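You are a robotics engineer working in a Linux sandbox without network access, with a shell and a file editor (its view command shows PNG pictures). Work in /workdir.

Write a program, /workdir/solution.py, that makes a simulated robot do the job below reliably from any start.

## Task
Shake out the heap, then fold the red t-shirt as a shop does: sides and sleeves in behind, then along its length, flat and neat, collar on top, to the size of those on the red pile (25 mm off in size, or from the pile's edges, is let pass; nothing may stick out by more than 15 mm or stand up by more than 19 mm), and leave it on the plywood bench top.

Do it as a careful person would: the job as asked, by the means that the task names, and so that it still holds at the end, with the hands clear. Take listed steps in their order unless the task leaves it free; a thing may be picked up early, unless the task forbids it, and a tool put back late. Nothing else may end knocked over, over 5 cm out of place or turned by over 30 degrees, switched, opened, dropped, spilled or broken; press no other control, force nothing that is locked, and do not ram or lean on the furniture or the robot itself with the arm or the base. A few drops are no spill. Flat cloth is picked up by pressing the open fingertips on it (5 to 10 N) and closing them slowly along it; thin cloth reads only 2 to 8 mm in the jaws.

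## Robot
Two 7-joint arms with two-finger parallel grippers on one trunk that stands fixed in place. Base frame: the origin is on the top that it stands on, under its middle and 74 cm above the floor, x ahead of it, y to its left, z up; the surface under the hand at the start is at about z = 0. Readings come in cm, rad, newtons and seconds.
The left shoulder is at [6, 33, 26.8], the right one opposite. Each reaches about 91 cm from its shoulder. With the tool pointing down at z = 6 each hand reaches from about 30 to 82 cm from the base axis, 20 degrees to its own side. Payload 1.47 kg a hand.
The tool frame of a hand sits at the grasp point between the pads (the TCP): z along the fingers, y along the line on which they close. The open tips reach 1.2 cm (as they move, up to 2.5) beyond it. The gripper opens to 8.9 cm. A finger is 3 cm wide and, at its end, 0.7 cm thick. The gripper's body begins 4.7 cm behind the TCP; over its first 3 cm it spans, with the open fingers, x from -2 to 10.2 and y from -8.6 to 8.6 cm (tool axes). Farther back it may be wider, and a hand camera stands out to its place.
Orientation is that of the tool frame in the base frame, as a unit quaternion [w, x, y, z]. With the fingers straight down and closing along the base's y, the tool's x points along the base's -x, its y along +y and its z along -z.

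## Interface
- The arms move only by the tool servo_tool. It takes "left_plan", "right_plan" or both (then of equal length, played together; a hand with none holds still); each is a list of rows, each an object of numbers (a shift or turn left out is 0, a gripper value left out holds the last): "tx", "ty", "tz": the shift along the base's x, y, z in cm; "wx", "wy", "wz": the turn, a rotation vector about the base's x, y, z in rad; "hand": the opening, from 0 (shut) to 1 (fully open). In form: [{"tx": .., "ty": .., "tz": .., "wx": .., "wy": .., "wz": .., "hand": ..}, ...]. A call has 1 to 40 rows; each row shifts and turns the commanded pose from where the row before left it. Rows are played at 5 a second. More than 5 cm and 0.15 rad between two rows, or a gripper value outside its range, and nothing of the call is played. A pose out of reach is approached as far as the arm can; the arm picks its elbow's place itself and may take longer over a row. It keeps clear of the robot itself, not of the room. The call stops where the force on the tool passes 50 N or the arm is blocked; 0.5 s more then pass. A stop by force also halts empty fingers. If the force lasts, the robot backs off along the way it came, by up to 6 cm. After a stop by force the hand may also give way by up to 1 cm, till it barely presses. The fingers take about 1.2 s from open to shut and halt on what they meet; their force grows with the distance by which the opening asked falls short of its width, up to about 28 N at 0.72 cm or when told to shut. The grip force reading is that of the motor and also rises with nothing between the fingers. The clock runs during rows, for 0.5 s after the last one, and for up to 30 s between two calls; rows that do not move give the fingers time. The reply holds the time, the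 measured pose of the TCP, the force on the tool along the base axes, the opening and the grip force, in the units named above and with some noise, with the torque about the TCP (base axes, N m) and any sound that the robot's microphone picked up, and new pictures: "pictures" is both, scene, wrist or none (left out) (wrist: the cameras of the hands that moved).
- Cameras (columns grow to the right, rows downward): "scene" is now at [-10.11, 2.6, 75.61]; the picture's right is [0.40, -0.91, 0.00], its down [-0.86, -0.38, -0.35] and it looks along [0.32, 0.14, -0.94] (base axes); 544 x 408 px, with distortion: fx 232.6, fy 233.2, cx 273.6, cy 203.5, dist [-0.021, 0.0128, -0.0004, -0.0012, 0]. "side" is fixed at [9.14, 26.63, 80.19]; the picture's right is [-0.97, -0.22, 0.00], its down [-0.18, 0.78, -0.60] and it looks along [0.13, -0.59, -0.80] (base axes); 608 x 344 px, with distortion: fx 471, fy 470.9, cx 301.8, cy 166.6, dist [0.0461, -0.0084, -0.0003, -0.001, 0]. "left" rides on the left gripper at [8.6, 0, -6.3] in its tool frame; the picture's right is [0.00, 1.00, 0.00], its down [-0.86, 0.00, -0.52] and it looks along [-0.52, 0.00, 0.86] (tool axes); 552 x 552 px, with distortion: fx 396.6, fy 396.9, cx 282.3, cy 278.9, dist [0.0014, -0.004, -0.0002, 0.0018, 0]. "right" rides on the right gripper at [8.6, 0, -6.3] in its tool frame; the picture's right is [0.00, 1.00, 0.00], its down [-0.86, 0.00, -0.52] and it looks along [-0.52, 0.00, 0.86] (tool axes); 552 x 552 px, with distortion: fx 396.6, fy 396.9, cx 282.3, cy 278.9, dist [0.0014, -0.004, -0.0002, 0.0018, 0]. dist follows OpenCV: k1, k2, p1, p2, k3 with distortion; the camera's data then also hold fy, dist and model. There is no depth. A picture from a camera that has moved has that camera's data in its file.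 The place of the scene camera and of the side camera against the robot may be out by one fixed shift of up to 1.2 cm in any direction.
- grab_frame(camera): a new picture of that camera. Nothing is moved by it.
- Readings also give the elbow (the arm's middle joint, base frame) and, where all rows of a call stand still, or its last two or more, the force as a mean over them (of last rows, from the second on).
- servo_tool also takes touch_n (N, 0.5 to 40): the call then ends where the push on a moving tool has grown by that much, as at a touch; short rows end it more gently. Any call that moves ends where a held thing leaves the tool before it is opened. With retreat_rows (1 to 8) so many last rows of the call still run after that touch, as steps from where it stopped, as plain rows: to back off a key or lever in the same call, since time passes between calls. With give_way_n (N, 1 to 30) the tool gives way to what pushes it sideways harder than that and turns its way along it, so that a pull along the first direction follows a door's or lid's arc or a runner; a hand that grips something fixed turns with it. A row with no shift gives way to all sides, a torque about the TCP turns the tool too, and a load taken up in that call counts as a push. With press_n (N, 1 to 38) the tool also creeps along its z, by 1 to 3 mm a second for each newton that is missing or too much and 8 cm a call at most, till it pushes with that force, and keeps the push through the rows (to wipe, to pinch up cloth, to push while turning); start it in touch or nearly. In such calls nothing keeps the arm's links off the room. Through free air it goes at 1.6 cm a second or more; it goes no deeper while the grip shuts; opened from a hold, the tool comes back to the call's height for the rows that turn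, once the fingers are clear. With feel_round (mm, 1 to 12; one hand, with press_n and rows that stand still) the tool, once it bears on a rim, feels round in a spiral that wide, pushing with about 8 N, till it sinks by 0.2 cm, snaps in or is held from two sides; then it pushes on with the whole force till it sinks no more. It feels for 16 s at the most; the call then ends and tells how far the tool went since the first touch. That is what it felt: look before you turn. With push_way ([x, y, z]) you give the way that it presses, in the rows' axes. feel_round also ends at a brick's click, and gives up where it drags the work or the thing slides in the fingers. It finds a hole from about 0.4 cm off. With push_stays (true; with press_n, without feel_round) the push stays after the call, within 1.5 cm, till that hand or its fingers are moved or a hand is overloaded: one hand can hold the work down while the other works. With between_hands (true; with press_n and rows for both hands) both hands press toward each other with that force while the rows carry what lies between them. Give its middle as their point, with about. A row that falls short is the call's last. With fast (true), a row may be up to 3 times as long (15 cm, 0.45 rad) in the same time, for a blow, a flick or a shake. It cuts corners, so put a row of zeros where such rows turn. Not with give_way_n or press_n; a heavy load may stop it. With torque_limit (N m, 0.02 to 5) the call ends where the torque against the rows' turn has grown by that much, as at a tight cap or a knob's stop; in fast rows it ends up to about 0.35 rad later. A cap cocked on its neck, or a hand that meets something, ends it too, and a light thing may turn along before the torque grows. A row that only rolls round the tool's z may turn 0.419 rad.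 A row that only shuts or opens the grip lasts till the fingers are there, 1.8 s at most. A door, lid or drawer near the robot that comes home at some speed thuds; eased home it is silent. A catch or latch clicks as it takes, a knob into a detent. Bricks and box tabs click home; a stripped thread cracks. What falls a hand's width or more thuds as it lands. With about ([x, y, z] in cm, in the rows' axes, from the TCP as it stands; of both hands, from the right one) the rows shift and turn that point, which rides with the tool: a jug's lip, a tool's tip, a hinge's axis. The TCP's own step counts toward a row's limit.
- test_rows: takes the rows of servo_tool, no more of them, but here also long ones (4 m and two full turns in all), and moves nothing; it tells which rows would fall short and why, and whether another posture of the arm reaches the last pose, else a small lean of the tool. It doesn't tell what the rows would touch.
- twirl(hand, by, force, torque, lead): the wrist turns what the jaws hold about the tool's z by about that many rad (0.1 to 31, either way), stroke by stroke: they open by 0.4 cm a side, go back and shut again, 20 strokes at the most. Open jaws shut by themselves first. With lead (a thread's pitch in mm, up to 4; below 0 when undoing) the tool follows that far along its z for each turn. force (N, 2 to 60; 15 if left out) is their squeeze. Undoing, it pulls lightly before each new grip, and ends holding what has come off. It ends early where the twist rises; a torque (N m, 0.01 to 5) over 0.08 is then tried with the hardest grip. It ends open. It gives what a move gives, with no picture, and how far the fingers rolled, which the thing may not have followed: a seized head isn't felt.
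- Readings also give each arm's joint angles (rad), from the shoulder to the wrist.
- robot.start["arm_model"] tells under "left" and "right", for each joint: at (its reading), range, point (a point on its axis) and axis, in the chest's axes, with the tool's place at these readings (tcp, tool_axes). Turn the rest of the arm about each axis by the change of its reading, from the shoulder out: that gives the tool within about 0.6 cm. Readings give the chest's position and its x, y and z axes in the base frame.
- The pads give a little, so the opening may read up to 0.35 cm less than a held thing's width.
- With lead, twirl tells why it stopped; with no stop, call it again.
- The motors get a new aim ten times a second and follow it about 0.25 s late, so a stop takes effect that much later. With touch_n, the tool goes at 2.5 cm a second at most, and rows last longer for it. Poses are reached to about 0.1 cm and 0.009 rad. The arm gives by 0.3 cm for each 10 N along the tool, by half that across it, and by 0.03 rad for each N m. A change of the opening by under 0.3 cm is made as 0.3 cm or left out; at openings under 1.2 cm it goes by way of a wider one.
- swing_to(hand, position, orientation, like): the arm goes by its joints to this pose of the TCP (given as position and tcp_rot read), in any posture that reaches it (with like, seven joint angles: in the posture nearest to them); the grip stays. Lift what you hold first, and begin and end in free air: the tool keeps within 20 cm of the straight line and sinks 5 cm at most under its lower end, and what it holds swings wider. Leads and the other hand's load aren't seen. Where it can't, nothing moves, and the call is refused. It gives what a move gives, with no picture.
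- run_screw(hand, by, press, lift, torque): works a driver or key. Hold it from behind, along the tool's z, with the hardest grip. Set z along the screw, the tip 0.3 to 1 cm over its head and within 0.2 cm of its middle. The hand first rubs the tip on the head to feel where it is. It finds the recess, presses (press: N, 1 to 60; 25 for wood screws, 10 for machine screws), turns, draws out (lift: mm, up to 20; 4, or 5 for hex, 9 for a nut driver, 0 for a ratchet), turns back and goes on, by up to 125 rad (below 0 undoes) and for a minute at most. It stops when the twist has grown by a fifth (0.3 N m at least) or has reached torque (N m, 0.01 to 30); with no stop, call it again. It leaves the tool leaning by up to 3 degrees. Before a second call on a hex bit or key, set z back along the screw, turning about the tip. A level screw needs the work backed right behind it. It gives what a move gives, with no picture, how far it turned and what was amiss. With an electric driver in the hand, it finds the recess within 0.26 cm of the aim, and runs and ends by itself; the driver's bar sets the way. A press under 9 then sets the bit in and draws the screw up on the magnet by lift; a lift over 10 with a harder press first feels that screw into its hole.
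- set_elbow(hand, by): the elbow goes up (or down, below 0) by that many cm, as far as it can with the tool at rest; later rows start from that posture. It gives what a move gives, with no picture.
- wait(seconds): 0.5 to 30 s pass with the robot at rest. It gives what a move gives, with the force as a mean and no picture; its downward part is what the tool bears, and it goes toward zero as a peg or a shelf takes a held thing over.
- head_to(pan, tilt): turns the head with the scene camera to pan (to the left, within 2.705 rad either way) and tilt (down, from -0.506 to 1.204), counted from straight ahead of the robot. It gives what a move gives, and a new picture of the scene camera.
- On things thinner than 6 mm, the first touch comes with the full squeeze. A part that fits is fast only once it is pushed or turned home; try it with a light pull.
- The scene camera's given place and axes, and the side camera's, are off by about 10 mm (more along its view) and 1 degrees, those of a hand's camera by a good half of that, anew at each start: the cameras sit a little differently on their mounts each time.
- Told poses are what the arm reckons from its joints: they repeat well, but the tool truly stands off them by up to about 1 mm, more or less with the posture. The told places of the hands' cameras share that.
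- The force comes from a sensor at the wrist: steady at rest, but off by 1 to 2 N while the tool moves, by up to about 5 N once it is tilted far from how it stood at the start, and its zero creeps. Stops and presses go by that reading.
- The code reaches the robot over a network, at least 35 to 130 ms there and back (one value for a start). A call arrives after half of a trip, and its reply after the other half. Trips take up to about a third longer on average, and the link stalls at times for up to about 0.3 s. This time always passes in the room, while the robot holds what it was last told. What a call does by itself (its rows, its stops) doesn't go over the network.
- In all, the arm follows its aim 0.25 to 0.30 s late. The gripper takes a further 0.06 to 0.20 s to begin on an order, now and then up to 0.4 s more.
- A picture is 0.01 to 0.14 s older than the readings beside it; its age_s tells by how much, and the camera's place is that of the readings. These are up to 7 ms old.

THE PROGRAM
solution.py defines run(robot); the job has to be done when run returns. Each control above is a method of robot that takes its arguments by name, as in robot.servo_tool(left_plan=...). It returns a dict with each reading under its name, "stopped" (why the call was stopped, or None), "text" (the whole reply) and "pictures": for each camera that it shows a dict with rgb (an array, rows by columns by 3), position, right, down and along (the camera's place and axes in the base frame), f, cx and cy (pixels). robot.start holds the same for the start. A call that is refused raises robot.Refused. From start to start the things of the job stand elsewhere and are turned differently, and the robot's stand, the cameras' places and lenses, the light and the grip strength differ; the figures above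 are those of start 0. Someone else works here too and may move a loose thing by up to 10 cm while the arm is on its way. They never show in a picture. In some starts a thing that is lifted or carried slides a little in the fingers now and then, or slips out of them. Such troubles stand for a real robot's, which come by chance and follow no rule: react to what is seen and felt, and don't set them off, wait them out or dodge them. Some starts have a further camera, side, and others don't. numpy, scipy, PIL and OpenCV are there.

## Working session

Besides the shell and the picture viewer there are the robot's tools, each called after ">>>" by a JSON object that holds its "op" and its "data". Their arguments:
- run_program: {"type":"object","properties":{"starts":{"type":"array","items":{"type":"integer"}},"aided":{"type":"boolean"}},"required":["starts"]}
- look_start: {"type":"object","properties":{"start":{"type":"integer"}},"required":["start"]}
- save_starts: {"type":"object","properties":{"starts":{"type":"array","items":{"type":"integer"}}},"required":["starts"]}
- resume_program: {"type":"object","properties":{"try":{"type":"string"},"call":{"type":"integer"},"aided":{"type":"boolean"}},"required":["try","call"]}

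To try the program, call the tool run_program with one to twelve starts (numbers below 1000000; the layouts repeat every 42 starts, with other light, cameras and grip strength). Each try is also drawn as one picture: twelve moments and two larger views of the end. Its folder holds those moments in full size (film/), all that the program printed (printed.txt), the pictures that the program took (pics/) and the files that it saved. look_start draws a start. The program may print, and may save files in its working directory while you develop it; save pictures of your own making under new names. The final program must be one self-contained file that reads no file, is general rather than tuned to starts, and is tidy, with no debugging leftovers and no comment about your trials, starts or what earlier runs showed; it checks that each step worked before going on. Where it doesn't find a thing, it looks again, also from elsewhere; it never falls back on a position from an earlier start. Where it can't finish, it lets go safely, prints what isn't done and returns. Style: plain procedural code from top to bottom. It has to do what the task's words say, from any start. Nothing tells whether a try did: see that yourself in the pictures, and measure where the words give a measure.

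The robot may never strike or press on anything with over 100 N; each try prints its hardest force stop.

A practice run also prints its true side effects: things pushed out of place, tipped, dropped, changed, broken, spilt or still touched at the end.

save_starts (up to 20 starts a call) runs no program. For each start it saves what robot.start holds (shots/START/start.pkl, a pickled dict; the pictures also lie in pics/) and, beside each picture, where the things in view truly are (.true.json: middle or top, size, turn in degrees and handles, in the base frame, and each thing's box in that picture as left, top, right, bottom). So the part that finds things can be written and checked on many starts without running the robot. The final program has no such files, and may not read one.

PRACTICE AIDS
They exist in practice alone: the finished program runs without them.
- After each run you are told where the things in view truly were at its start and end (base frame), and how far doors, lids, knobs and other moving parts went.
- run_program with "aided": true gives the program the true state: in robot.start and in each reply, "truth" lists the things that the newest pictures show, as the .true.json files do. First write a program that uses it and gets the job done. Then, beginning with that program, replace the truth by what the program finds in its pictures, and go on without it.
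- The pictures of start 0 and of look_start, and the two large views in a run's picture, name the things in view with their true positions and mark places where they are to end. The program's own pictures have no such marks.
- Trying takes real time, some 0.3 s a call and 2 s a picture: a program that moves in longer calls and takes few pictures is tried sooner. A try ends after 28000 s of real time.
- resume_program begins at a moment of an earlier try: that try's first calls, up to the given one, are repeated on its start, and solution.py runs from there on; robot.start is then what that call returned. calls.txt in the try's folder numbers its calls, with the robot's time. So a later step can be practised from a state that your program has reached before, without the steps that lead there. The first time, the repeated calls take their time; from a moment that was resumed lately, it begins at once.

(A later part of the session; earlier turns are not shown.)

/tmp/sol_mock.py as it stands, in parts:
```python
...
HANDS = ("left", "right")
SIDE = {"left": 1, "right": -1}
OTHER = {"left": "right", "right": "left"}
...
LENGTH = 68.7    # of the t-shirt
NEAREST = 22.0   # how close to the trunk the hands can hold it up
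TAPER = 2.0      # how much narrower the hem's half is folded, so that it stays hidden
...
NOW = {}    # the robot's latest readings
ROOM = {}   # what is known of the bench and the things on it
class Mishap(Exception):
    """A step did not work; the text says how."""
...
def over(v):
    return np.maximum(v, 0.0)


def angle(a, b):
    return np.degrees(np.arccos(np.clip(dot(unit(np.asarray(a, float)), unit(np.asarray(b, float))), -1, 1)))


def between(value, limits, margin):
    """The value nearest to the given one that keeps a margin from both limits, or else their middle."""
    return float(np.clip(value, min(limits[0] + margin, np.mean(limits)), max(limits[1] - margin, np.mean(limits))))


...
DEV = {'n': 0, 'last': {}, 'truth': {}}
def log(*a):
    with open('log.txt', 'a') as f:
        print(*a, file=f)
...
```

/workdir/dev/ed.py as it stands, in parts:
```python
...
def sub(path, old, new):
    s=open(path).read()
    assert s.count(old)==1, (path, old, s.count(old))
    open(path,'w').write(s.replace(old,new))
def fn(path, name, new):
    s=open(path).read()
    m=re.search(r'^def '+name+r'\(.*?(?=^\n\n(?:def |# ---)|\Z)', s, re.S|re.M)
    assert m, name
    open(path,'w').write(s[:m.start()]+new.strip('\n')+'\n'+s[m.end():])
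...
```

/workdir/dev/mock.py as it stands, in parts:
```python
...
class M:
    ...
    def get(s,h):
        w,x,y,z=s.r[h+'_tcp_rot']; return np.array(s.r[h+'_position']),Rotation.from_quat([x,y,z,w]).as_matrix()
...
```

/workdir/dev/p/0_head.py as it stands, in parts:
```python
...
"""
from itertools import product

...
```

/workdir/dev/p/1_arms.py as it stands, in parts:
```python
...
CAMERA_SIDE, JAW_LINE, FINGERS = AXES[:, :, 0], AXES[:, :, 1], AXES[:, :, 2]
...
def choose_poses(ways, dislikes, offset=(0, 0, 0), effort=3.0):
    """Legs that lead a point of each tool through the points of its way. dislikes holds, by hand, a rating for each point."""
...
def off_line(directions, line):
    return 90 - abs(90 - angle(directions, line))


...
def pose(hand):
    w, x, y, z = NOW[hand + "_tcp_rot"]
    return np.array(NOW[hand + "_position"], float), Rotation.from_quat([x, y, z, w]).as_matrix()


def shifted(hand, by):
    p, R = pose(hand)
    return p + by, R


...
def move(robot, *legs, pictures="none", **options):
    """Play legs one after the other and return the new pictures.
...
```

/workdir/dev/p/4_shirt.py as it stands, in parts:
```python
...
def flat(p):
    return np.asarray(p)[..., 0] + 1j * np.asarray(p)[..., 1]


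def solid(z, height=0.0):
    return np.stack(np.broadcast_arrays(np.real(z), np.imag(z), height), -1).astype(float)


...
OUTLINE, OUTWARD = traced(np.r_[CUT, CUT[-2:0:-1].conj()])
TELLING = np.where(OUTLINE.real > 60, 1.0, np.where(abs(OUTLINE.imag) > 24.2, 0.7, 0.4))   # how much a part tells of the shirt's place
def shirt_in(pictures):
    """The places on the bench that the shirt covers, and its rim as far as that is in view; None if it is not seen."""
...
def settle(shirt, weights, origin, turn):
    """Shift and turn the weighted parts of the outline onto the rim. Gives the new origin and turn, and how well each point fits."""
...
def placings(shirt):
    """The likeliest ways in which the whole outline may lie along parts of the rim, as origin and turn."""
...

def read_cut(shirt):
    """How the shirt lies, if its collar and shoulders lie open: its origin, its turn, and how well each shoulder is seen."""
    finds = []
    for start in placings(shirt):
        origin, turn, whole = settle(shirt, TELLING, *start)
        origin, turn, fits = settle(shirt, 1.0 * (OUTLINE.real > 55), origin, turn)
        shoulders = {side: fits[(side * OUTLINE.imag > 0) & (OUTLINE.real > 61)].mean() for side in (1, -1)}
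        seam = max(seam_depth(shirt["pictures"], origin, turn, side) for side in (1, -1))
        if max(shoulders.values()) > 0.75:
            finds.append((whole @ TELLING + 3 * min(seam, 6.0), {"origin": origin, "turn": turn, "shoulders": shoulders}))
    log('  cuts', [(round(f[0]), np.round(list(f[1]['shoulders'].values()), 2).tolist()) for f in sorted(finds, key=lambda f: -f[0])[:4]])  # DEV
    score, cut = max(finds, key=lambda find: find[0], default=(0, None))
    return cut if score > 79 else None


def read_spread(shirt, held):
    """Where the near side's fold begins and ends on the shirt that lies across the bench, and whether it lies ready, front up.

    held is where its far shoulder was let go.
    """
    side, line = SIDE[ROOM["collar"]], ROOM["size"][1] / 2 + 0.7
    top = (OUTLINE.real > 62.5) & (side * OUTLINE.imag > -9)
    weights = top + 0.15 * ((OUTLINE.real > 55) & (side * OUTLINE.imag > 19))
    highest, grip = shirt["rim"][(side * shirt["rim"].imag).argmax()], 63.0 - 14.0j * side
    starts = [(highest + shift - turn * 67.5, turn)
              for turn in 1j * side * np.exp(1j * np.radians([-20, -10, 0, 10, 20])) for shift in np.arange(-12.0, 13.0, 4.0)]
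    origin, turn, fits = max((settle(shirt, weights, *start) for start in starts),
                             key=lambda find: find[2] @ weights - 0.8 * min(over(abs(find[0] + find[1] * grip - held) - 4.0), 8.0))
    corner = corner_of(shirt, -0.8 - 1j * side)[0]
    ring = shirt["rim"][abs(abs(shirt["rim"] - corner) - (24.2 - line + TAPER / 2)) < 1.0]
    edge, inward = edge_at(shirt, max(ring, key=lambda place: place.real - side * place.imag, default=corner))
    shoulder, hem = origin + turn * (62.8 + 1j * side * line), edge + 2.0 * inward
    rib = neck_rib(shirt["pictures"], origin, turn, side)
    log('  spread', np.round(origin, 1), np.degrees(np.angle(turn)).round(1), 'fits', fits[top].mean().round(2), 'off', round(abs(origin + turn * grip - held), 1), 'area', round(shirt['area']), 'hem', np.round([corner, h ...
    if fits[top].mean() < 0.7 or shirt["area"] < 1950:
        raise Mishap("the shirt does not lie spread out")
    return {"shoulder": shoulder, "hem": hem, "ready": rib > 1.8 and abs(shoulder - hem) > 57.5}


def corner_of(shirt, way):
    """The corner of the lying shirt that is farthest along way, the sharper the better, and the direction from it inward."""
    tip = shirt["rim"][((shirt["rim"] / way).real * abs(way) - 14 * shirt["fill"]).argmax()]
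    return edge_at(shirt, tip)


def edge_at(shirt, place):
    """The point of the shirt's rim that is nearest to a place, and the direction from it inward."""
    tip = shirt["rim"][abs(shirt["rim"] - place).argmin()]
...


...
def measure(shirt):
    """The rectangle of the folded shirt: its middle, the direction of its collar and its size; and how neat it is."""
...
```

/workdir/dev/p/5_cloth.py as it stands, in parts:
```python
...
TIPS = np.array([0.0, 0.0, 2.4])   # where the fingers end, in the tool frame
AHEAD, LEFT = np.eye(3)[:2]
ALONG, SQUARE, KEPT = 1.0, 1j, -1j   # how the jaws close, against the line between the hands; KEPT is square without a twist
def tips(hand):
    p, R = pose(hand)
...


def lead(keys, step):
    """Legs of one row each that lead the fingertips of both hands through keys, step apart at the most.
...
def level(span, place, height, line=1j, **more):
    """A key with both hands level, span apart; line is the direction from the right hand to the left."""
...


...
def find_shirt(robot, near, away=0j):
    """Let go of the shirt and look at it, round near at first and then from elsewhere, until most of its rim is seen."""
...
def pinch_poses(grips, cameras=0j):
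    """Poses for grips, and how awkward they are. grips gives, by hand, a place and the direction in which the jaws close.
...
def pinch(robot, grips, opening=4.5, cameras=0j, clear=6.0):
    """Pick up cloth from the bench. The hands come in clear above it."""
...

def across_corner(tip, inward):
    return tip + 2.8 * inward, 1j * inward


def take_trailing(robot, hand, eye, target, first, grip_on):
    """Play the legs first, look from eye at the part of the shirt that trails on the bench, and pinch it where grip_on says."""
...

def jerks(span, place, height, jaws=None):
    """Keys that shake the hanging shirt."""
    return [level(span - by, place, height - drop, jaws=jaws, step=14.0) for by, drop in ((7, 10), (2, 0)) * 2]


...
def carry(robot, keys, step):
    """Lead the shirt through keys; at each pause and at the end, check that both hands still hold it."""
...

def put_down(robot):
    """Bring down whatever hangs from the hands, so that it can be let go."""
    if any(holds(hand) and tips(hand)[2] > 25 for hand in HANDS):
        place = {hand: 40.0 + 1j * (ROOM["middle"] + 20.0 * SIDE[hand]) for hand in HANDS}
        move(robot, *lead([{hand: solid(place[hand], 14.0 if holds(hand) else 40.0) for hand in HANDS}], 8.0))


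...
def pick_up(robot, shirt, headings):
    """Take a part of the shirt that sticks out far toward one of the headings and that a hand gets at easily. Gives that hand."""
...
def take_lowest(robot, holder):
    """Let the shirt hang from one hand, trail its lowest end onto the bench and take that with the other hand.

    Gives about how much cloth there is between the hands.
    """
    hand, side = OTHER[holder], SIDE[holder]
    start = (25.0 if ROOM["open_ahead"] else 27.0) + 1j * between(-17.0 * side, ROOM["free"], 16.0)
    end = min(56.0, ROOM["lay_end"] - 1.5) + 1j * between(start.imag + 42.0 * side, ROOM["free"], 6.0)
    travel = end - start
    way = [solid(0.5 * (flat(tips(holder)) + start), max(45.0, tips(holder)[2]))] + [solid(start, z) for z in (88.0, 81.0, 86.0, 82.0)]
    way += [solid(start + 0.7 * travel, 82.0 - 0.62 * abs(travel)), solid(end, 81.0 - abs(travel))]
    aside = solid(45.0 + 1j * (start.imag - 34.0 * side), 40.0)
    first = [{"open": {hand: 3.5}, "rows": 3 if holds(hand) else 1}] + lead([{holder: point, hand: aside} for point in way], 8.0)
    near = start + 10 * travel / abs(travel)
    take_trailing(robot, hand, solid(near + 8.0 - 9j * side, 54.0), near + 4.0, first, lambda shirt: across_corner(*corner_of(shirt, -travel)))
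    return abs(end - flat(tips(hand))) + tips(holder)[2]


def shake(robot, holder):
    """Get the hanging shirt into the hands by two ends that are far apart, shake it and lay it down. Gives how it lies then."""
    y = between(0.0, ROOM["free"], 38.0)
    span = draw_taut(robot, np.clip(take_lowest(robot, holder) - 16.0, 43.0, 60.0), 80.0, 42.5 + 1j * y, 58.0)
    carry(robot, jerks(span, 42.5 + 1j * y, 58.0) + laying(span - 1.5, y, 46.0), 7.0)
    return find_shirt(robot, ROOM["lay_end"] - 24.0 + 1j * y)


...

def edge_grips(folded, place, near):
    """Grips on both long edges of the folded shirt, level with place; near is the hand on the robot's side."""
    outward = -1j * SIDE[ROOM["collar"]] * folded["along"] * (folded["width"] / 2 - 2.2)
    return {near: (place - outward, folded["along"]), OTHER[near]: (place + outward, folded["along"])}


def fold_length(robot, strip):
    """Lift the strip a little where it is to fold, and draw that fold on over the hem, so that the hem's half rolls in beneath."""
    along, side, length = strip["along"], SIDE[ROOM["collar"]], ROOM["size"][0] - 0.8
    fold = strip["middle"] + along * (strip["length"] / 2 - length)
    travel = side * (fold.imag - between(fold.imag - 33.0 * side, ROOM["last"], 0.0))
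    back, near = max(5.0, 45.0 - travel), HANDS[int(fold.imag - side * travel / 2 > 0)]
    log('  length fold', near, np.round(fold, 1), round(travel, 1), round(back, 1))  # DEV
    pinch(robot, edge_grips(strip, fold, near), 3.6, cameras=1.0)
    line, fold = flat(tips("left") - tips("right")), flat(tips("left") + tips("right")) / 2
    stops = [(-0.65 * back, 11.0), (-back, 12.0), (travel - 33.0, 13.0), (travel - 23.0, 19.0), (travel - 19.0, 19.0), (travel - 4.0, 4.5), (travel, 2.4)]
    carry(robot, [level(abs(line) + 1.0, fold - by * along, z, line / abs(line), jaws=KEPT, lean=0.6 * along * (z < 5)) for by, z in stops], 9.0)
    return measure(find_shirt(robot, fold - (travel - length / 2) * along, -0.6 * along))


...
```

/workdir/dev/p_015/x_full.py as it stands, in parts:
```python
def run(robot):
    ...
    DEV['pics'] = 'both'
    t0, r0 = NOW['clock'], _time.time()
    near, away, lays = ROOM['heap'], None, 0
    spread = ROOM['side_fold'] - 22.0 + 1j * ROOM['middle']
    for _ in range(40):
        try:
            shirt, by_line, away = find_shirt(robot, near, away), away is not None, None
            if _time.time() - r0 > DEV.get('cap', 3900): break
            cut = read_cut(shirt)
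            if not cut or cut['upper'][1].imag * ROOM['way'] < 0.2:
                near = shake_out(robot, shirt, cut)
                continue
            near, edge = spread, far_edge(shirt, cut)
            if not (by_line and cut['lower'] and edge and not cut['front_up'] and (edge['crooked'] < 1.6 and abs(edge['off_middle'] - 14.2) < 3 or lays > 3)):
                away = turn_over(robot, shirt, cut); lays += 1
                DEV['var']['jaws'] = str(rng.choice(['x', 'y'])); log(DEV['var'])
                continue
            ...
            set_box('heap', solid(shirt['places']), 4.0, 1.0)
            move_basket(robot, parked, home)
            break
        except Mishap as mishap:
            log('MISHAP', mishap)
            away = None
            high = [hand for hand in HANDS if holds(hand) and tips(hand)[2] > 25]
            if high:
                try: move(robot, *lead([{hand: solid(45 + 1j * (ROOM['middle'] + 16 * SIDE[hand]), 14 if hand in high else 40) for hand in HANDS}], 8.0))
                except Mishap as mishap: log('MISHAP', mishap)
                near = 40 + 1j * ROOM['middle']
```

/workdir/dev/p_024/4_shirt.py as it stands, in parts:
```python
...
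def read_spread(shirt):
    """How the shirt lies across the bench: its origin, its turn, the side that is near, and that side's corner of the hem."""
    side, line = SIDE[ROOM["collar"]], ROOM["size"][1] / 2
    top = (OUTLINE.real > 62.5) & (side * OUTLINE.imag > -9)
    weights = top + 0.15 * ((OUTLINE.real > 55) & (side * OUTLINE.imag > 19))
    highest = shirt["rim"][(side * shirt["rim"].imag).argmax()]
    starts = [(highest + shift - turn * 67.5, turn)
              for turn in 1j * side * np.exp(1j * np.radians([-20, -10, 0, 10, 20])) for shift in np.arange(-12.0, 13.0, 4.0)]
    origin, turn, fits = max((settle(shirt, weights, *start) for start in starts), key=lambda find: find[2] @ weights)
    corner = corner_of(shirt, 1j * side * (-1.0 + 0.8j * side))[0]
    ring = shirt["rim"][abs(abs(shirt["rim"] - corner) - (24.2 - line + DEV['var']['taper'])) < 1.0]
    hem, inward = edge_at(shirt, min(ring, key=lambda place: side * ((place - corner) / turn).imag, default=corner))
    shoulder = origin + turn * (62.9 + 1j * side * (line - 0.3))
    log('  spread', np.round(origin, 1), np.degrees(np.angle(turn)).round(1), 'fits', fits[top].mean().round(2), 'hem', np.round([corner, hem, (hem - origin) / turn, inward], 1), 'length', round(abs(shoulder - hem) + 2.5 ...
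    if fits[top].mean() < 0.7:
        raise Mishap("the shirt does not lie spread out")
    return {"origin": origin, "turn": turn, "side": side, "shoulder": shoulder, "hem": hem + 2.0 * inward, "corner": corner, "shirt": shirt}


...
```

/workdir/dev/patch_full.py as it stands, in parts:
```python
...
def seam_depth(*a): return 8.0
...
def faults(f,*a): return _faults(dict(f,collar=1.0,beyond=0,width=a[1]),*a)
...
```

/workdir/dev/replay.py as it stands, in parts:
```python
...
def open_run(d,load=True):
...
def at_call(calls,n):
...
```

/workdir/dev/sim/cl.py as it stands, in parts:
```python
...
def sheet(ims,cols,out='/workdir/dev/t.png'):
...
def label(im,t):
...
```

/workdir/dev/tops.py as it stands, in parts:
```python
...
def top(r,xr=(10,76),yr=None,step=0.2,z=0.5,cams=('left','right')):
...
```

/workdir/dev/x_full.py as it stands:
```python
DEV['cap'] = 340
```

```bash
cd /workdir; cp -r dev/p dev/p_028; cat dev/ed.py; cat dev/mm.sh; cat > /tmp/e1.py <<'EOF'
exec(open('dev/ed.py').read())
M='dev/p/6_main.py'
fn(C,'lead','''def lead(keys, jaws=None):
    """Legs of one row each that lead the fingertips of both hands through keys. jaws may be ALONG, SQUARE or KEPT.

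    A key holds a point by hand. It may hold "lean" (of the fingers), "step" (cm a row at the most) and "pause".
    """
    ways, dislikes, pauses = {hand: [tips(hand)] for hand in HANDS}, {hand: [] for hand in HANDS}, []
    for key in keys:
        count = int(max(np.linalg.norm(key[hand] - ways[hand][-1]) for hand in HANDS) / key.get("step", 7.5)) + 1
        for hand in HANDS:
            ways[hand] += list(np.linspace(ways[hand][-1], key[hand], count + 1)[1:])
        lines = flat(np.subtract(ways["left"], ways["right"]))
        for hand, line in product(HANDS, lines[-count:]):
            rating = (0.6 if "lean" in key else 0.3) * angle(FINGERS, solid(key.get("lean", 0j), -1.0)) + 40 * over(-CAMERA_SIDE[:, 2])
            if jaws == KEPT:
                rating += angle(JAW_LINE, solid(1j * line * np.sign((flat(pose(hand)[1][:, 1]) / lines[0]).imag)))
            elif jaws:
                rating += 0.8 * off_line(JAW_LINE, solid(jaws * line))
            dislikes[hand].append(rating)
        pauses += [False] * (count - 1) + [key.get("pause", False)]
    legs = choose_poses({hand: ways[hand][1:] for hand in HANDS}, dislikes, TIPS, 120.0)
    return [dict(leg, step=14.0, pause=pause) for leg, pause in zip(legs, pauses)]
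''')
s=open(C).read()
a=s.index('def jerks('); b=s.index('def put_down(')
s=s[:a]+'''def carry(robot, keys, jaws):
    """Lead the shirt through keys; at each pause and at the end, check that both hands still hold it."""
    legs = lead(keys, jaws)
    ends = [k + 1 for k, leg in enumerate(legs) if leg["pause"] or leg is legs[-1]]
    for first, end in zip([0] + ends, ends):
        move(robot, *legs[first:end], pictures=DEV.get('pics', 'none'))
        if not all(map(holds, HANDS)):
            raise Mishap("the shirt slipped out of a hand")


def hands_apart():
    return np.linalg.norm(tips("left") - tips("right"))


def draw_taut(robot, most, pull):
    """Move the hands apart, by most at the most, until the shirt pulls harder by pull newtons. Gives how far apart they are then."""
    move(robot, dict({hand: shifted(hand, most / 2 * SIDE[hand] * LEFT) for hand in HANDS}, step=0.5), touch_n=pull)
    log('  length', round(hands_apart(), 1), [NOW[h + '_wrist_force'][1] for h in HANDS])  # DEV
    return hands_apart()


def shake(robot, span, place, height, jaws, first=()):
    """Hang the shirt from both hands, span apart, shake it and draw it taut. Gives how far apart the hands are then."""
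    jerks = [level(span - by, place, height - drop, step=14.0) for by, drop in ((7, 10), (1, 0), (7, 10), (2, 0))]
    carry(robot, [*first, level(span - 2.0, place, height), *jerks], jaws)
    return draw_taut(robot, min(14.0, 84.0 - span), 4.5)


def laying(span, y, depth, near=NEAREST):
    """Keys that bring the taut shirt gently toward the robot, and then lay it away from there.

    The cloth that hangs depth below the hands comes to lie at near; what finds no room is let down at the far end.
    """
    end = ROOM["lay_end"]
    return [level(span, near + 1j * y, depth + 5.0, step=3.2, pause=True), level(span, near + 1.5 + 1j * y, depth),
            level(span - 0.5, end + 1j * y, max(depth - end + near + 3.0, 4.0)), level(span - 2.5, end + 1j * y, 1.7)]


'''+s[b:]
s=s.replace('for hand in HANDS}], 8.0))','for hand in HANDS}]))').replace('for point in way], 8.0)','for point in way])')
a=s.index('def shake(robot, holder)'); b=s.index('def edge_grips(')
s=s[:a]+'''def shake_by_ends(robot, holder):
    """Get the hanging shirt into the hands by two ends that are far apart, shake it and lay it down. Gives how it lies then."""
    y, span = between(0.0, ROOM["free"], 38.0), np.clip(take_lowest(robot, holder) - 16.0, 43.0, 60.0)
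    move(robot, *lead([level(span, 42.0 + 1j * y, 60.0), level(span + 16.0, 42.0 + 1j * y, 60.0, step=99.0)], SQUARE)[:-1])
    span = shake(robot, draw_taut(robot, min(39.0, 80.0 - span), 2.5), 42.0 + 1j * y, 61.0, SQUARE)
    carry(robot, laying(span, y, np.clip(115.0 - 0.9 * span, 43.0, 56.0)), SQUARE)
    return find_shirt(robot, ROOM["lay_end"] - 24.0 + 1j * y)


def shake_by_hem(robot, grips):
    """Shake the shirt by both corners of its hem and lay it down, shoulders first. Gives how it lies then."""
    y = between(0.0, ROOM["free"], 28.0)
    pinch(robot, grips)
    span = shake(robot, max(hands_apart(), 41.0), 41.0 + 1j * y, 76.0, SQUARE)
    carry(robot, laying(span, y, 65.0, 26.0), SQUARE)
    return find_shirt(robot, ROOM["lay_end"] - 24.0 + 1j * y)


def easiest_grips(choices):
    """Of pairs of grips, those that the hands get at best, either way round; None if they get at none."""
    choices = [dict(zip(HANDS, pair[::order])) for pair in choices for order in (1, -1)]
    costs = [pinch_poses(grips)[1] + 0.2 * over(2.0 - (grips["left"][0] - grips["right"][0]).imag) for grips in choices]
    log('  shoulders' , np.round(costs, 1))  # DEV
    return choices[np.argmin(costs)] if min(costs, default=99.0) < 9.0 else None


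def shoulder_grips(shirt):
    """Grips on both shoulders, if they lie open and within reach."""
    cut = read_cut(shirt)
    return cut and easiest_grips([[across_edge(*edge_at(shirt, cut[0] + cut[1] * (62.3 + 20.5j * side))) for side in (1, -1)]])


def hem_grips(shirt):
    """Grips on both corners of what looks like the hem, if that lies open and within reach."""
    return easiest_grips([[across_edge(*edge_at(shirt, corner)) for corner in pair] for pair in read_hem(shirt)])


def shake_out(robot):
    """Shake the shirt out until it lies with its shoulders open and within reach. Gives the grips on them."""
    holder = OTHER[pick_up(robot, find_shirt(robot, ROOM["shirt"].mean()), range(0, 360, 20))]
    take_lowest(robot, OTHER[holder])
    shirt, hem = shake_by_ends(robot, holder), None
    for _ in range(5):
        grips = shoulder_grips(shirt)
        if grips:
            return grips
        if NOW['clock'] > DEV.get('cap', 9999): break  # DEV
        hem = not hem and hem_grips(shirt)
        shirt = shake_by_hem(robot, hem) if hem else shake_by_ends(robot, pick_up(robot, shirt, range(140, 221, 20)))
    raise Mishap("the shoulders were not found")


# ---------------------------------------------------------------- spreading

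def lay_spread(robot, span, depth, jaws):
    """Lay the shirt, which hangs by one side, across the bench. Gives how it lies then."""
    y = ROOM["middle"] - 1.5 * SIDE[ROOM["collar"]]
    carry(robot, laying(span, y, depth), jaws)
    return read_spread(find_shirt(robot, ROOM["lay_end"] - 24.0 + 1j * y), y + SIDE[ROOM["collar"]] * span / 2)


def spread(robot, grips):
    """Shake the shirt by its shoulders, change one hand to the hem's corner below the other, and lay the shirt across the bench."""
    hand, side = OTHER[ROOM["collar"]], SIDE[ROOM["collar"]]
    y = between(-12.0 * side, ROOM["free"], 22.0)
    pinch(robot, grips)
    span = shake(robot, max(hands_apart(), 37.0), 41.0 + 1j * y, 72.0, ALONG)
    carry(robot, laying(span, y, 60.0, 26.0)[:2] + [level(span - 2.0, 56.0 + 1j * y, 32.0)], ALONG)
    take_trailing(robot, hand, solid(28.0 + 1j * y, 42.0), 30.0 + 1j * (y + 15.0 * side), [{"open": {hand: 3.5}, "rows": 3}],
                  lambda shirt: across_edge(*corner_of(shirt, -1.0 + 0.8j * side)))
    return lay_spread(robot, shake(robot, 55.0, 40.0 + 1j * ROOM["middle"], 66.0, SQUARE), 52.0, SQUARE)


def lift_by_fold(robot, fold):
    """Pinch both ends of the near side's fold, lift the shirt and shake it. Gives how far apart the hands are then."""
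    collar, y = ROOM["collar"], ROOM["middle"] - 1.5 * SIDE[ROOM["collar"]]
    across = 1j * np.exp(1j * np.angle(fold["shoulder"] - fold["hem"]))
    pinch(robot, {collar: (fold["shoulder"], across), OTHER[collar]: (fold["hem"], across)})
    return shake(robot, hands_apart() + 2.5, 36.0 + 1j * y, 63.0, KEPT, [level(hands_apart() + 0.5, 33.0 + 1j * y, 25.0)])


# ---------------------------------------------------------------- folding

def lay_strip(robot, span):
    """Lay the shirt, which hangs by one fold with its front away, forth and back, so that both sides and sleeves go beneath."""
    far = min(ROOM["lay_end"] - 1.0, 57.0) + 1j * (ROOM["middle"] - 1.5 * SIDE[ROOM["collar"]])
    widths = {hand: ROOM["size"][1] + 0.1 - TAPER * (hand != ROOM["collar"]) for hand in HANDS}
    keys = [level(span, far - 22.0, 60.0), level(span, far - 22.0, 52.0)]
    for back, up in ((0.0, 1.0), (0.35, 0.75), (0.65, 0.47), (0.93, 0.12), (1.0, 0.0)):
        apart = span - 2.0 * back ** 3
        points = {hand: solid(far + 0.5j * SIDE[hand] * apart - back * (width + 0.3), 1.7 + up * (width - 1.7)) for hand, width in widths.items()}
        keys.append(dict(points, lean=0.6 * back, step=4.0) if back else dict(points, step=5.0, pause=True))
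    carry(robot, keys, KEPT)
    return measure(find_shirt(robot, far - 14.0, -1.0))


def fold_sides(robot, fold):
    """Turn the spread shirt over until it lies ready, and fold it into a neat strip. Gives that strip."""
    for _ in range(6):
        if fold["ready"]:
            strip = lay_strip(robot, lift_by_fold(robot, fold))
            amiss = faults(strip, LENGTH - 1.0, ROOM["size"][1] - TAPER / 2, (2.0, 2.4))
            if not amiss:
                return strip
            print("Folding the sides again:", amiss)
            log('MISHAP', amiss)  # DEV
            near = strip["middle"] + 1j * SIDE[ROOM["collar"]] * strip["along"] * (strip["width"] / 2 - 2.5)
            fold = {"shoulder": near + strip["along"] * (strip["length"] / 2 - 6.0), "hem": near - strip["along"] * (strip["length"] / 2 - 2.5)}
        if NOW['clock'] > DEV.get('cap', 9999) + 20: break  # DEV
        fold = lay_spread(robot, lift_by_fold(robot, fold), 44.0, KEPT)
    raise Mishap("the sides did not fold in neatly")


'''+s[b:]
s=s.replace('''def across_corner(tip, inward):
    return tip + 2.8 * inward, 1j * inward''','''def across_edge(tip, inward):
    """The grip that pinches up a ridge from a point of the rim inward."""
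    return tip + 2.6 * inward, 1j * inward''').replace('across_corner','across_edge')
s=s.replace('''line / abs(line), jaws=KEPT, lean=0.6 * along * (z < 5)) for by, z in stops], 9.0)''','''line / abs(line), lean=0.6 * along * (z < 5), step=9.0) for by, z in stops], KEPT)''')
open(C,'w').write(s)

fn(R,'read_cut','''def read_cut(shirt):
    """The shirt's origin and turn, if its collar and shoulders lie open."""
    finds = []
    for start in placings(shirt):
        origin, turn, whole = settle(shirt, TELLING, *start)
        origin, turn, fits = settle(shirt, 1.0 * (OUTLINE.real > 55), origin, turn)
        shoulders = [fits[(side * OUTLINE.imag > 0) & (OUTLINE.real > 61)].mean() for side in (1, -1)]
        seam = max(seam_depth(shirt["pictures"], origin, turn, side) for side in (1, -1))
        finds.append((whole @ TELLING + 3 * min(seam, 6.0), (origin, turn), shoulders, seam))
    log('  cuts', [(round(f[0]), np.round(f[2], 2).tolist(), round(float(f[3]), 1)) for f in sorted(finds, key=lambda f: -f[0])[:4]])  # DEV
    DEV['finds'] = finds  # DEV
    score, cut = max((f[:2] for f in finds if min(f[2]) > 0.6), key=lambda find: find[0], default=(0, None))
    return cut if score > 72 else None


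def read_hem(shirt):
    """Pairs of sharp corners with a straight edge between them that is about as long as the hem."""
    rim, fill = shirt["rim"], shirt["fill"]
    corners = rim[(fill < 0.39) & (fill <= np.where(abs(rim[:, None] - rim) < 8.0, fill, 1.0).min(1))]
    return [(a, b) for a, b in combinations(corners, 2) if 34.0 < abs(a - b) < 52.0 and min(a.real, b.real) < ROOM["lay_end"] - 14.0
            and abs(np.linspace(a, b, 20)[:, None] - rim).min(1).max() < 4.0]
''')
sub(H,'from itertools import product','from itertools import combinations, product')
sub(R,'held is where its far shoulder was let go.','held is how far to the left its far shoulder was let go.')
sub(R,'''highest, grip = shirt["rim"][(side * shirt["rim"].imag).argmax()], 63.0 - 14.0j * side''','''highest = shirt["rim"][(side * shirt["rim"].imag).argmax()]''')
sub(R,'''min(over(abs(find[0] + find[1] * grip - held) - 4.0), 8.0))''','''min(over(abs((find[0] + 62.0 * find[1]).imag - held) - 4.0), 8.0))''')
sub(R,'''round(abs(origin + turn * grip - held), 1)''','''round((origin + 62 * turn).imag - held, 1)''')
EOF
python3 /tmp/e1.py; export OPENBLAS_NUM_THREADS=1; dev/mk.sh dev/x_full.py; cat dev/tops.py
```

```text
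import re
def sub(path, old, new):
    s=open(path).read()
    assert s.count(old)==1, (path, old, s.count(old))
    open(path,'w').write(s.replace(old,new))
def fn(path, name, new):
    s=open(path).read()
    m=re.search(r'^def '+name+r'\(.*?(?=^\n\n(?:def |# ---)|\Z)', s, re.S|re.M)
    assert m, name
    open(path,'w').write(s[:m.start()]+new.strip('\n')+'\n'+s[m.end():])
C='/workdir/dev/p/5_cloth.py'; S='/workdir/dev/p/3_survey.py'; R='/workdir/dev/p/4_shirt.py'; A='/workdir/dev/p/1_arms.py'; X='/workdir/dev/x_full.py'; E='/workdir/dev/p/2_eyes.py'; H='/workdir/dev/p/0_head.py'; P='/workdir/dev/patch_full.py'
#!/bin/bash
cd /workdir; for s in "$@"; do echo "== $s"; timeout 200 python3 dev/mock.py $s /workdir/dev/patch_full.py 2>&1 | tail -3; grep -E '!!|WARN|MISHAP' /tmp/mock/log.txt | sed "s/'//g" | cut -c1-170| head -${N:-14}; grep '^#' /tmp/mock/log.txt | tail -1; done
"""python3 dev/tops.py RUN 'start:call,call ...' | start:@tagpart  -> top views"""
exec(open('/workdir/dev/replay.py').read())
def top(r,xr=(10,76),yr=None,step=0.2,z=0.5,cams=('left','right')):
    ps=[p for c,p in r['pictures'].items() if c in cams]
    c=r['T']['centre'][1] if r['T'] else np.mean([p['position'][1] for p in ps])
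    yr=yr or (c+42,c-42)
    pts=grid(np.arange(xr[1],xr[0],-step),np.arange(yr[0],yr[1],-step),z)
    L=np.array([np.dstack([sample(p,p['rgb'][...,k].astype(np.float32),pts) for k in range(3)]) for p in ps])
    d=np.array([np.linalg.norm(pts-np.array(p['position']),axis=-1) for p in ps])+1e3*np.isnan(L[...,0])
    im=np.nan_to_num(np.take_along_axis(L,d.argmin(0)[None,...,None],0)[0]); im=np.ascontiguousarray((255*(im/255)**0.7).astype(np.uint8))
    if r['T']:
        for nm,q in zip(['H0','H1','S1','S0','N'],r['T']['own_corners']+[r['T']['neck']]):
            u=(int((yr[0]-q[1])/step),int((xr[1]-q[0])/step)); cv2.circle(im,u,2,(0,255,255),-1); cv2.putText(im,nm,(u[0]+3,u[1]),0,0.35,(0,255,255),1)
    return im
if __name__=='__main__':
    run_=sys.argv[1]; ims=[]
    for a in sys.argv[2].split():
        s,w=a.split(':'); calls=open_run(f'{run_}_start{s}')
        ns=[r['n'] for r in calls if w[1:] in r['tag'] and ('left' in r['pictures'] or 'right' in r['pictures'])] if w[0]=='@' else [int(x) for x in w.split(',')]
        if w[0]=='@': ns=ns[int(os.environ.get('SKIP',0)):]
        for n in ns:
            r=calls[n]; at_call(calls,n)
            if os.environ.get('CAM'): ims+=[label(r['pictures'][c]['rgb'],f'{s} #{n} {c} {r["tag"]}') for c in os.environ['CAM'].split(',') if c in r['pictures']]
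            else: ims.append(label(top(r,step=float(os.environ.get('STEP',0.2))),f'{s} #{n} {r["tag"]}'))
    sheet(ims,int(os.environ.get('COLS',4)),scale=float(os.environ.get('SC',1)))
```

```bash
cd /workdir; cat > dev/cuts.py <<'EOF'
"""python3 dev/cuts.py RUN 'starts' -> top views of every look in shake_out with the fitted outline, grips, hem pairs"""
exec(open('/workdir/dev/tops.py').read().split("if __name__")[0])
ims=[]; step=float(os.environ.get('STEP',0.33))
for s in sys.argv[2].split():
    run_=sys.argv[1]
    if ':' in s: run_,s=s.split(':')
    calls=open_run(f'{run_}_start{s}')
    ns=[r['n'] for r in calls if 'look_down' in r['tag'] and re.search(os.environ.get('TAG','find_shirt<shake[<_][^o]|find_shirt<shake<'),r['tag']) and ('left' in r['pictures'] or 'right' in r['pictures'])][:int(os.environ.get('MOST',9))]
    for n in ns:
        r=calls[n]; at_call(calls,n); ROOM.update(r['ROOM']); ROOM['boxes']={k:v for k,v in ROOM['boxes'].items()}
        if r['T']: DEV['truth']['red t-shirt']=r['T']
        ps=[p for c,p in r['pictures'].items() if c in HANDS]
        sh=shirt_in(ps)
        if not sh: continue
        c=sh['places'].mean().imag; im=top(r,step=step,yr=(c+42,c-42))
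        log=lambda *a:None
        cut=read_cut(sh); F=sorted(DEV['finds'],key=lambda f:-f[0])
        neck=lambda f: round(abs(f[1][0]+f[1][1]*66.4-flat(r['T']['neck']))) if r['T'] else None
        print(s,n,[(round(f[0]),np.round(f[2],2).tolist(),round(float(f[3]),1),neck(f)) for f in F if min(f[2])>0.45][:3])
        def px(z): return int((c+42-z.imag)/step),int((76-z.real)/step)
        if cut:
            for z in cut[0]+cut[1]*OUTLINE[::2]: cv2.circle(im,px(z),1,(0,255,0),-1)
        for a,b in read_hem(sh): cv2.line(im,px(a),px(b),(255,255,0),1)
        for h,(z,j) in ((cut and shoulder_grips(sh)) or hem_grips(sh) or {}).items():
            cv2.line(im,px(z-2.2*j),px(z+2.2*j),(255,255,255) if h=='left' else (0,0,0),3)
        ims.append(label(im,f'{s} #{n}'))
sheet(ims,int(os.environ.get('COLS',6)))
EOF
export OPENBLAS_NUM_THREADS=1; time python3 dev/cuts.py 028 '7 9 12 20 30 16 19'
```

```text
Traceback (most recent call last):
  File "/workdir/dev/cuts.py", line 27, in <module>
    sheet(ims,int(os.environ.get('COLS',6)))
    ~~~~~^^^^^^^^^^^^^^^^^^^^^^^^^^^^^^^^^^^
  File "<string>", line 28, in sheet
ValueError: max() iterable argument is empty

real	0m12.055s
user	0m8.974s
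sys	0m0.828s
```

View /workdir/dev/t.png

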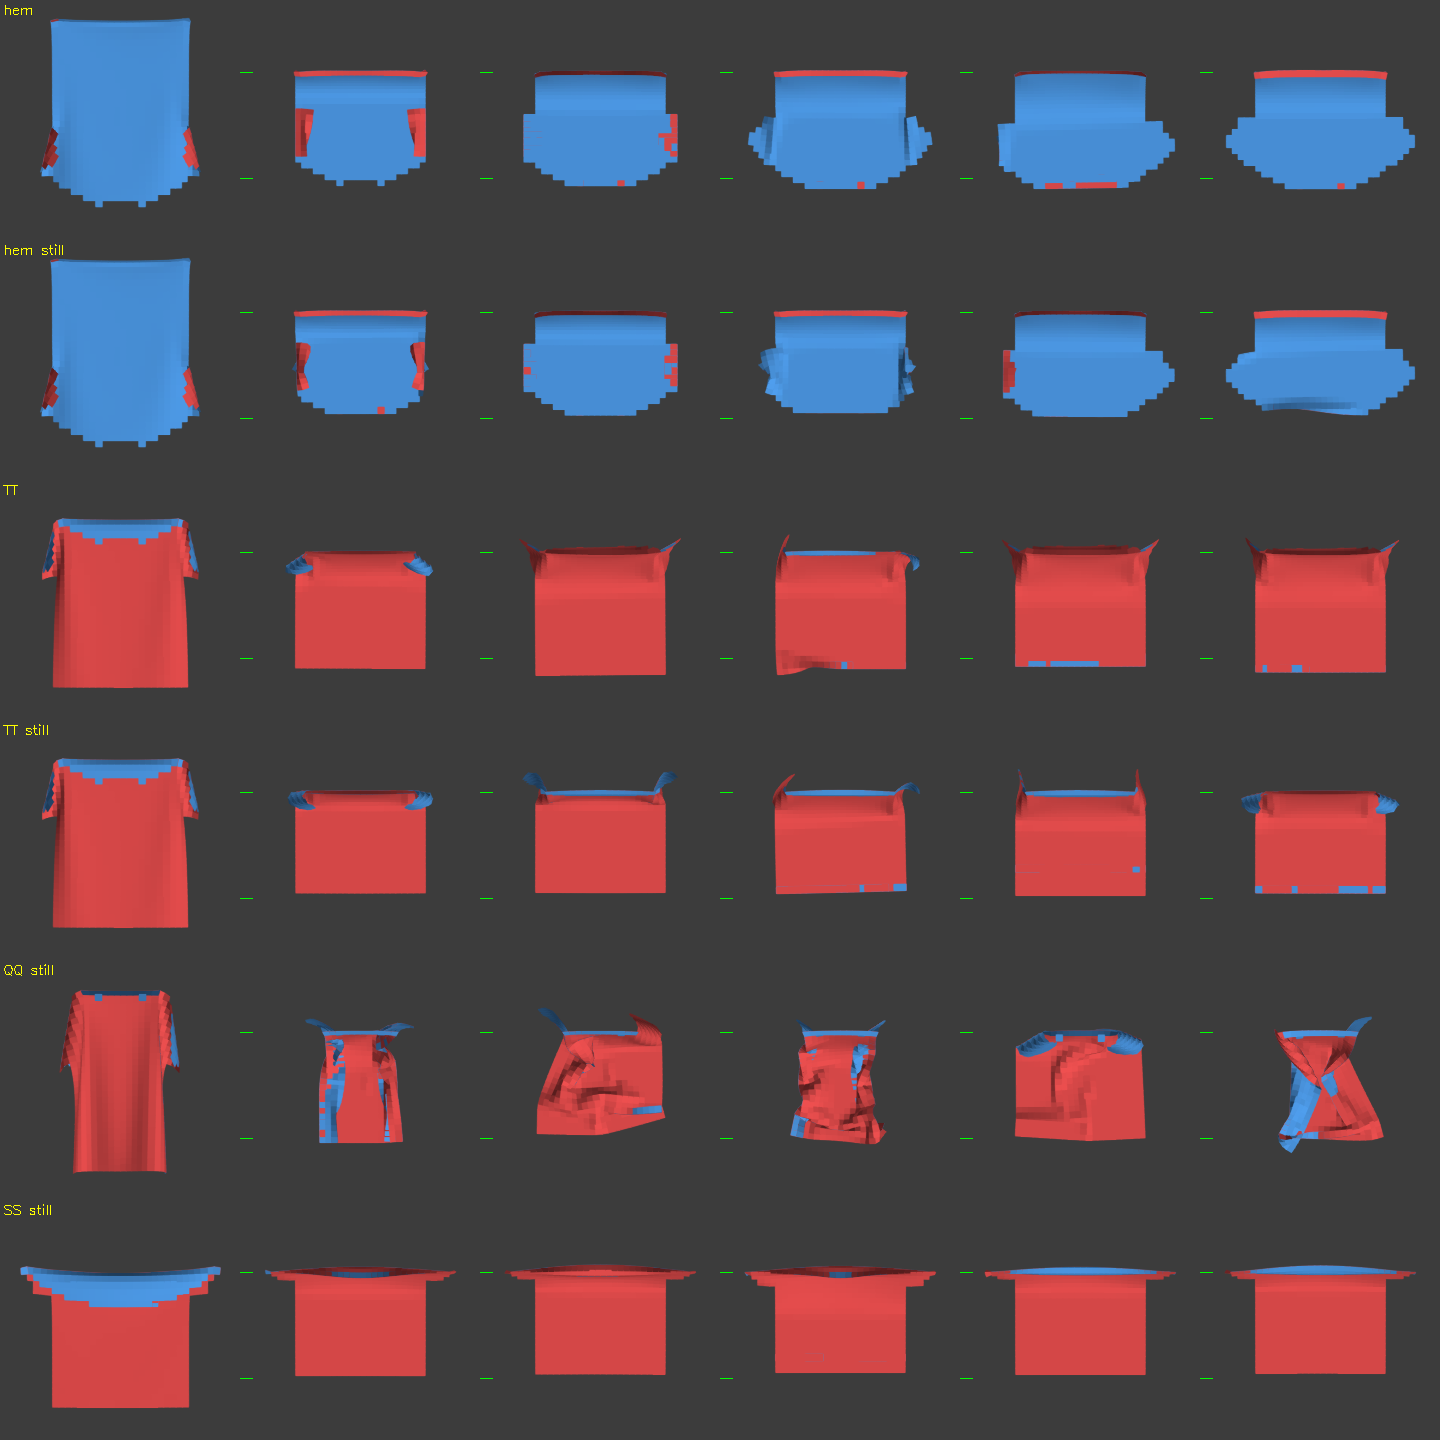

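```bash
cd /workdir; sed -i "s/'find_shirt<shake\[<_\]\[^o\]|find_shirt<shake<'/'find_shirt<shake(\$|_by|<)'/" dev/cuts.py; export OPENBLAS_NUM_THREADS=1; time python3 dev/cuts.py 028 '7 9 12 20 30 16 19'
```

```text
7 37 [(44, [0.76, 0.96], 0.0, 16), (44, [0.51, 0.8], 0.4, 29)]
7 47 [(93, [0.96, 0.75], 0.0, 1), (59, [0.76, 0.93], 0.5, 16), (53, [0.94, 0.6], 0.0, 16)]
7 48 [(111, [0.87, 0.96], 5.4, 0), (49, [0.57, 0.91], 0.3, 16), (40, [0.54, 0.76], 0.1, 12)]
9 38 []
9 39 []
9 49 [(122, [0.97, 0.97], 6.6, 1), (65, [0.84, 0.82], 0.0, 14), (58, [0.69, 0.84], 0.0, 15)]
9 91 []
12 37 [(50, [0.97, 0.54], 0.1, 2), (49, [0.71, 0.86], 0.0, 43), (42, [0.46, 0.67], 0.0, 11)]
12 47 [(77, [0.75, 0.87], 0.0, 1), (55, [0.77, 0.81], 0.0, 14)]
12 48 [(75, [0.77, 0.82], 0.0, 1), (56, [0.71, 0.79], 0.0, 14)]
12 58 [(51, [0.61, 0.49], 0.7, 28)]
12 73 [(55, [0.83, 0.79], 1.2, 6), (49, [0.7, 0.78], 0.0, 5), (48, [0.84, 0.66], 1.2, 8)]
12 83 [(90, [0.85, 0.97], 0.0, 2), (61, [0.93, 0.81], 0.0, 16)]
20 38 [(111, [0.99, 0.98], 5.1, 1), (65, [0.49, 0.82], 0.1, 9), (56, [0.59, 0.82], 1.8, 16)]
20 59 [(72, [1.0, 0.99], 2.5, 1), (53, [0.77, 0.67], 0.0, 33), (48, [0.69, 0.66], 0.0, 48)]
20 69 [(57, [0.8, 0.89], 0.6, 16)]
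20 88 [(118, [0.98, 0.98], 4.3, 2), (61, [0.65, 0.65], 0.3, 5)]
30 38 []
30 48 []
30 58 [(37, [0.5, 0.46], 0.0, 51)]
30 59 []
30 76 [(45, [0.6, 0.6], 0.0, 6), (38, [0.95, 0.53], 0.0, 25), (37, [0.84, 0.61], 0.0, 6)]
30 77 [(39, [0.93, 0.53], 0.0, 25)]
30 87 [(40, [0.65, 0.89], 0.0, 9)]
30 97 []
30 98 []
16 45 [(45, [0.92, 0.58], 0.0, 19), (39, [0.65, 0.46], 0.0, 18)]
16 55 []
16 72 []
16 82 [(117, [0.98, 0.88], 6.5, 2), (69, [0.92, 0.99], 0.0, 15), (65, [0.93, 0.53], 0.4, 16)]
19 37 [(118, [0.99, 0.98], 6.3, 1), (59, [0.87, 0.78], 0.1, 14), (55, [0.5, 0.54], 0.0, 11)]
19 68 []
19 78 [(47, [0.54, 0.55], 0.0, 49)]
19 88 []
19 102 [(111, [0.9, 0.84], 6.8, 1), (58, [0.95, 0.79], 0.0, 13)]
real	0m18.872s
user	0m18.414s
sys	0m0.372s
```

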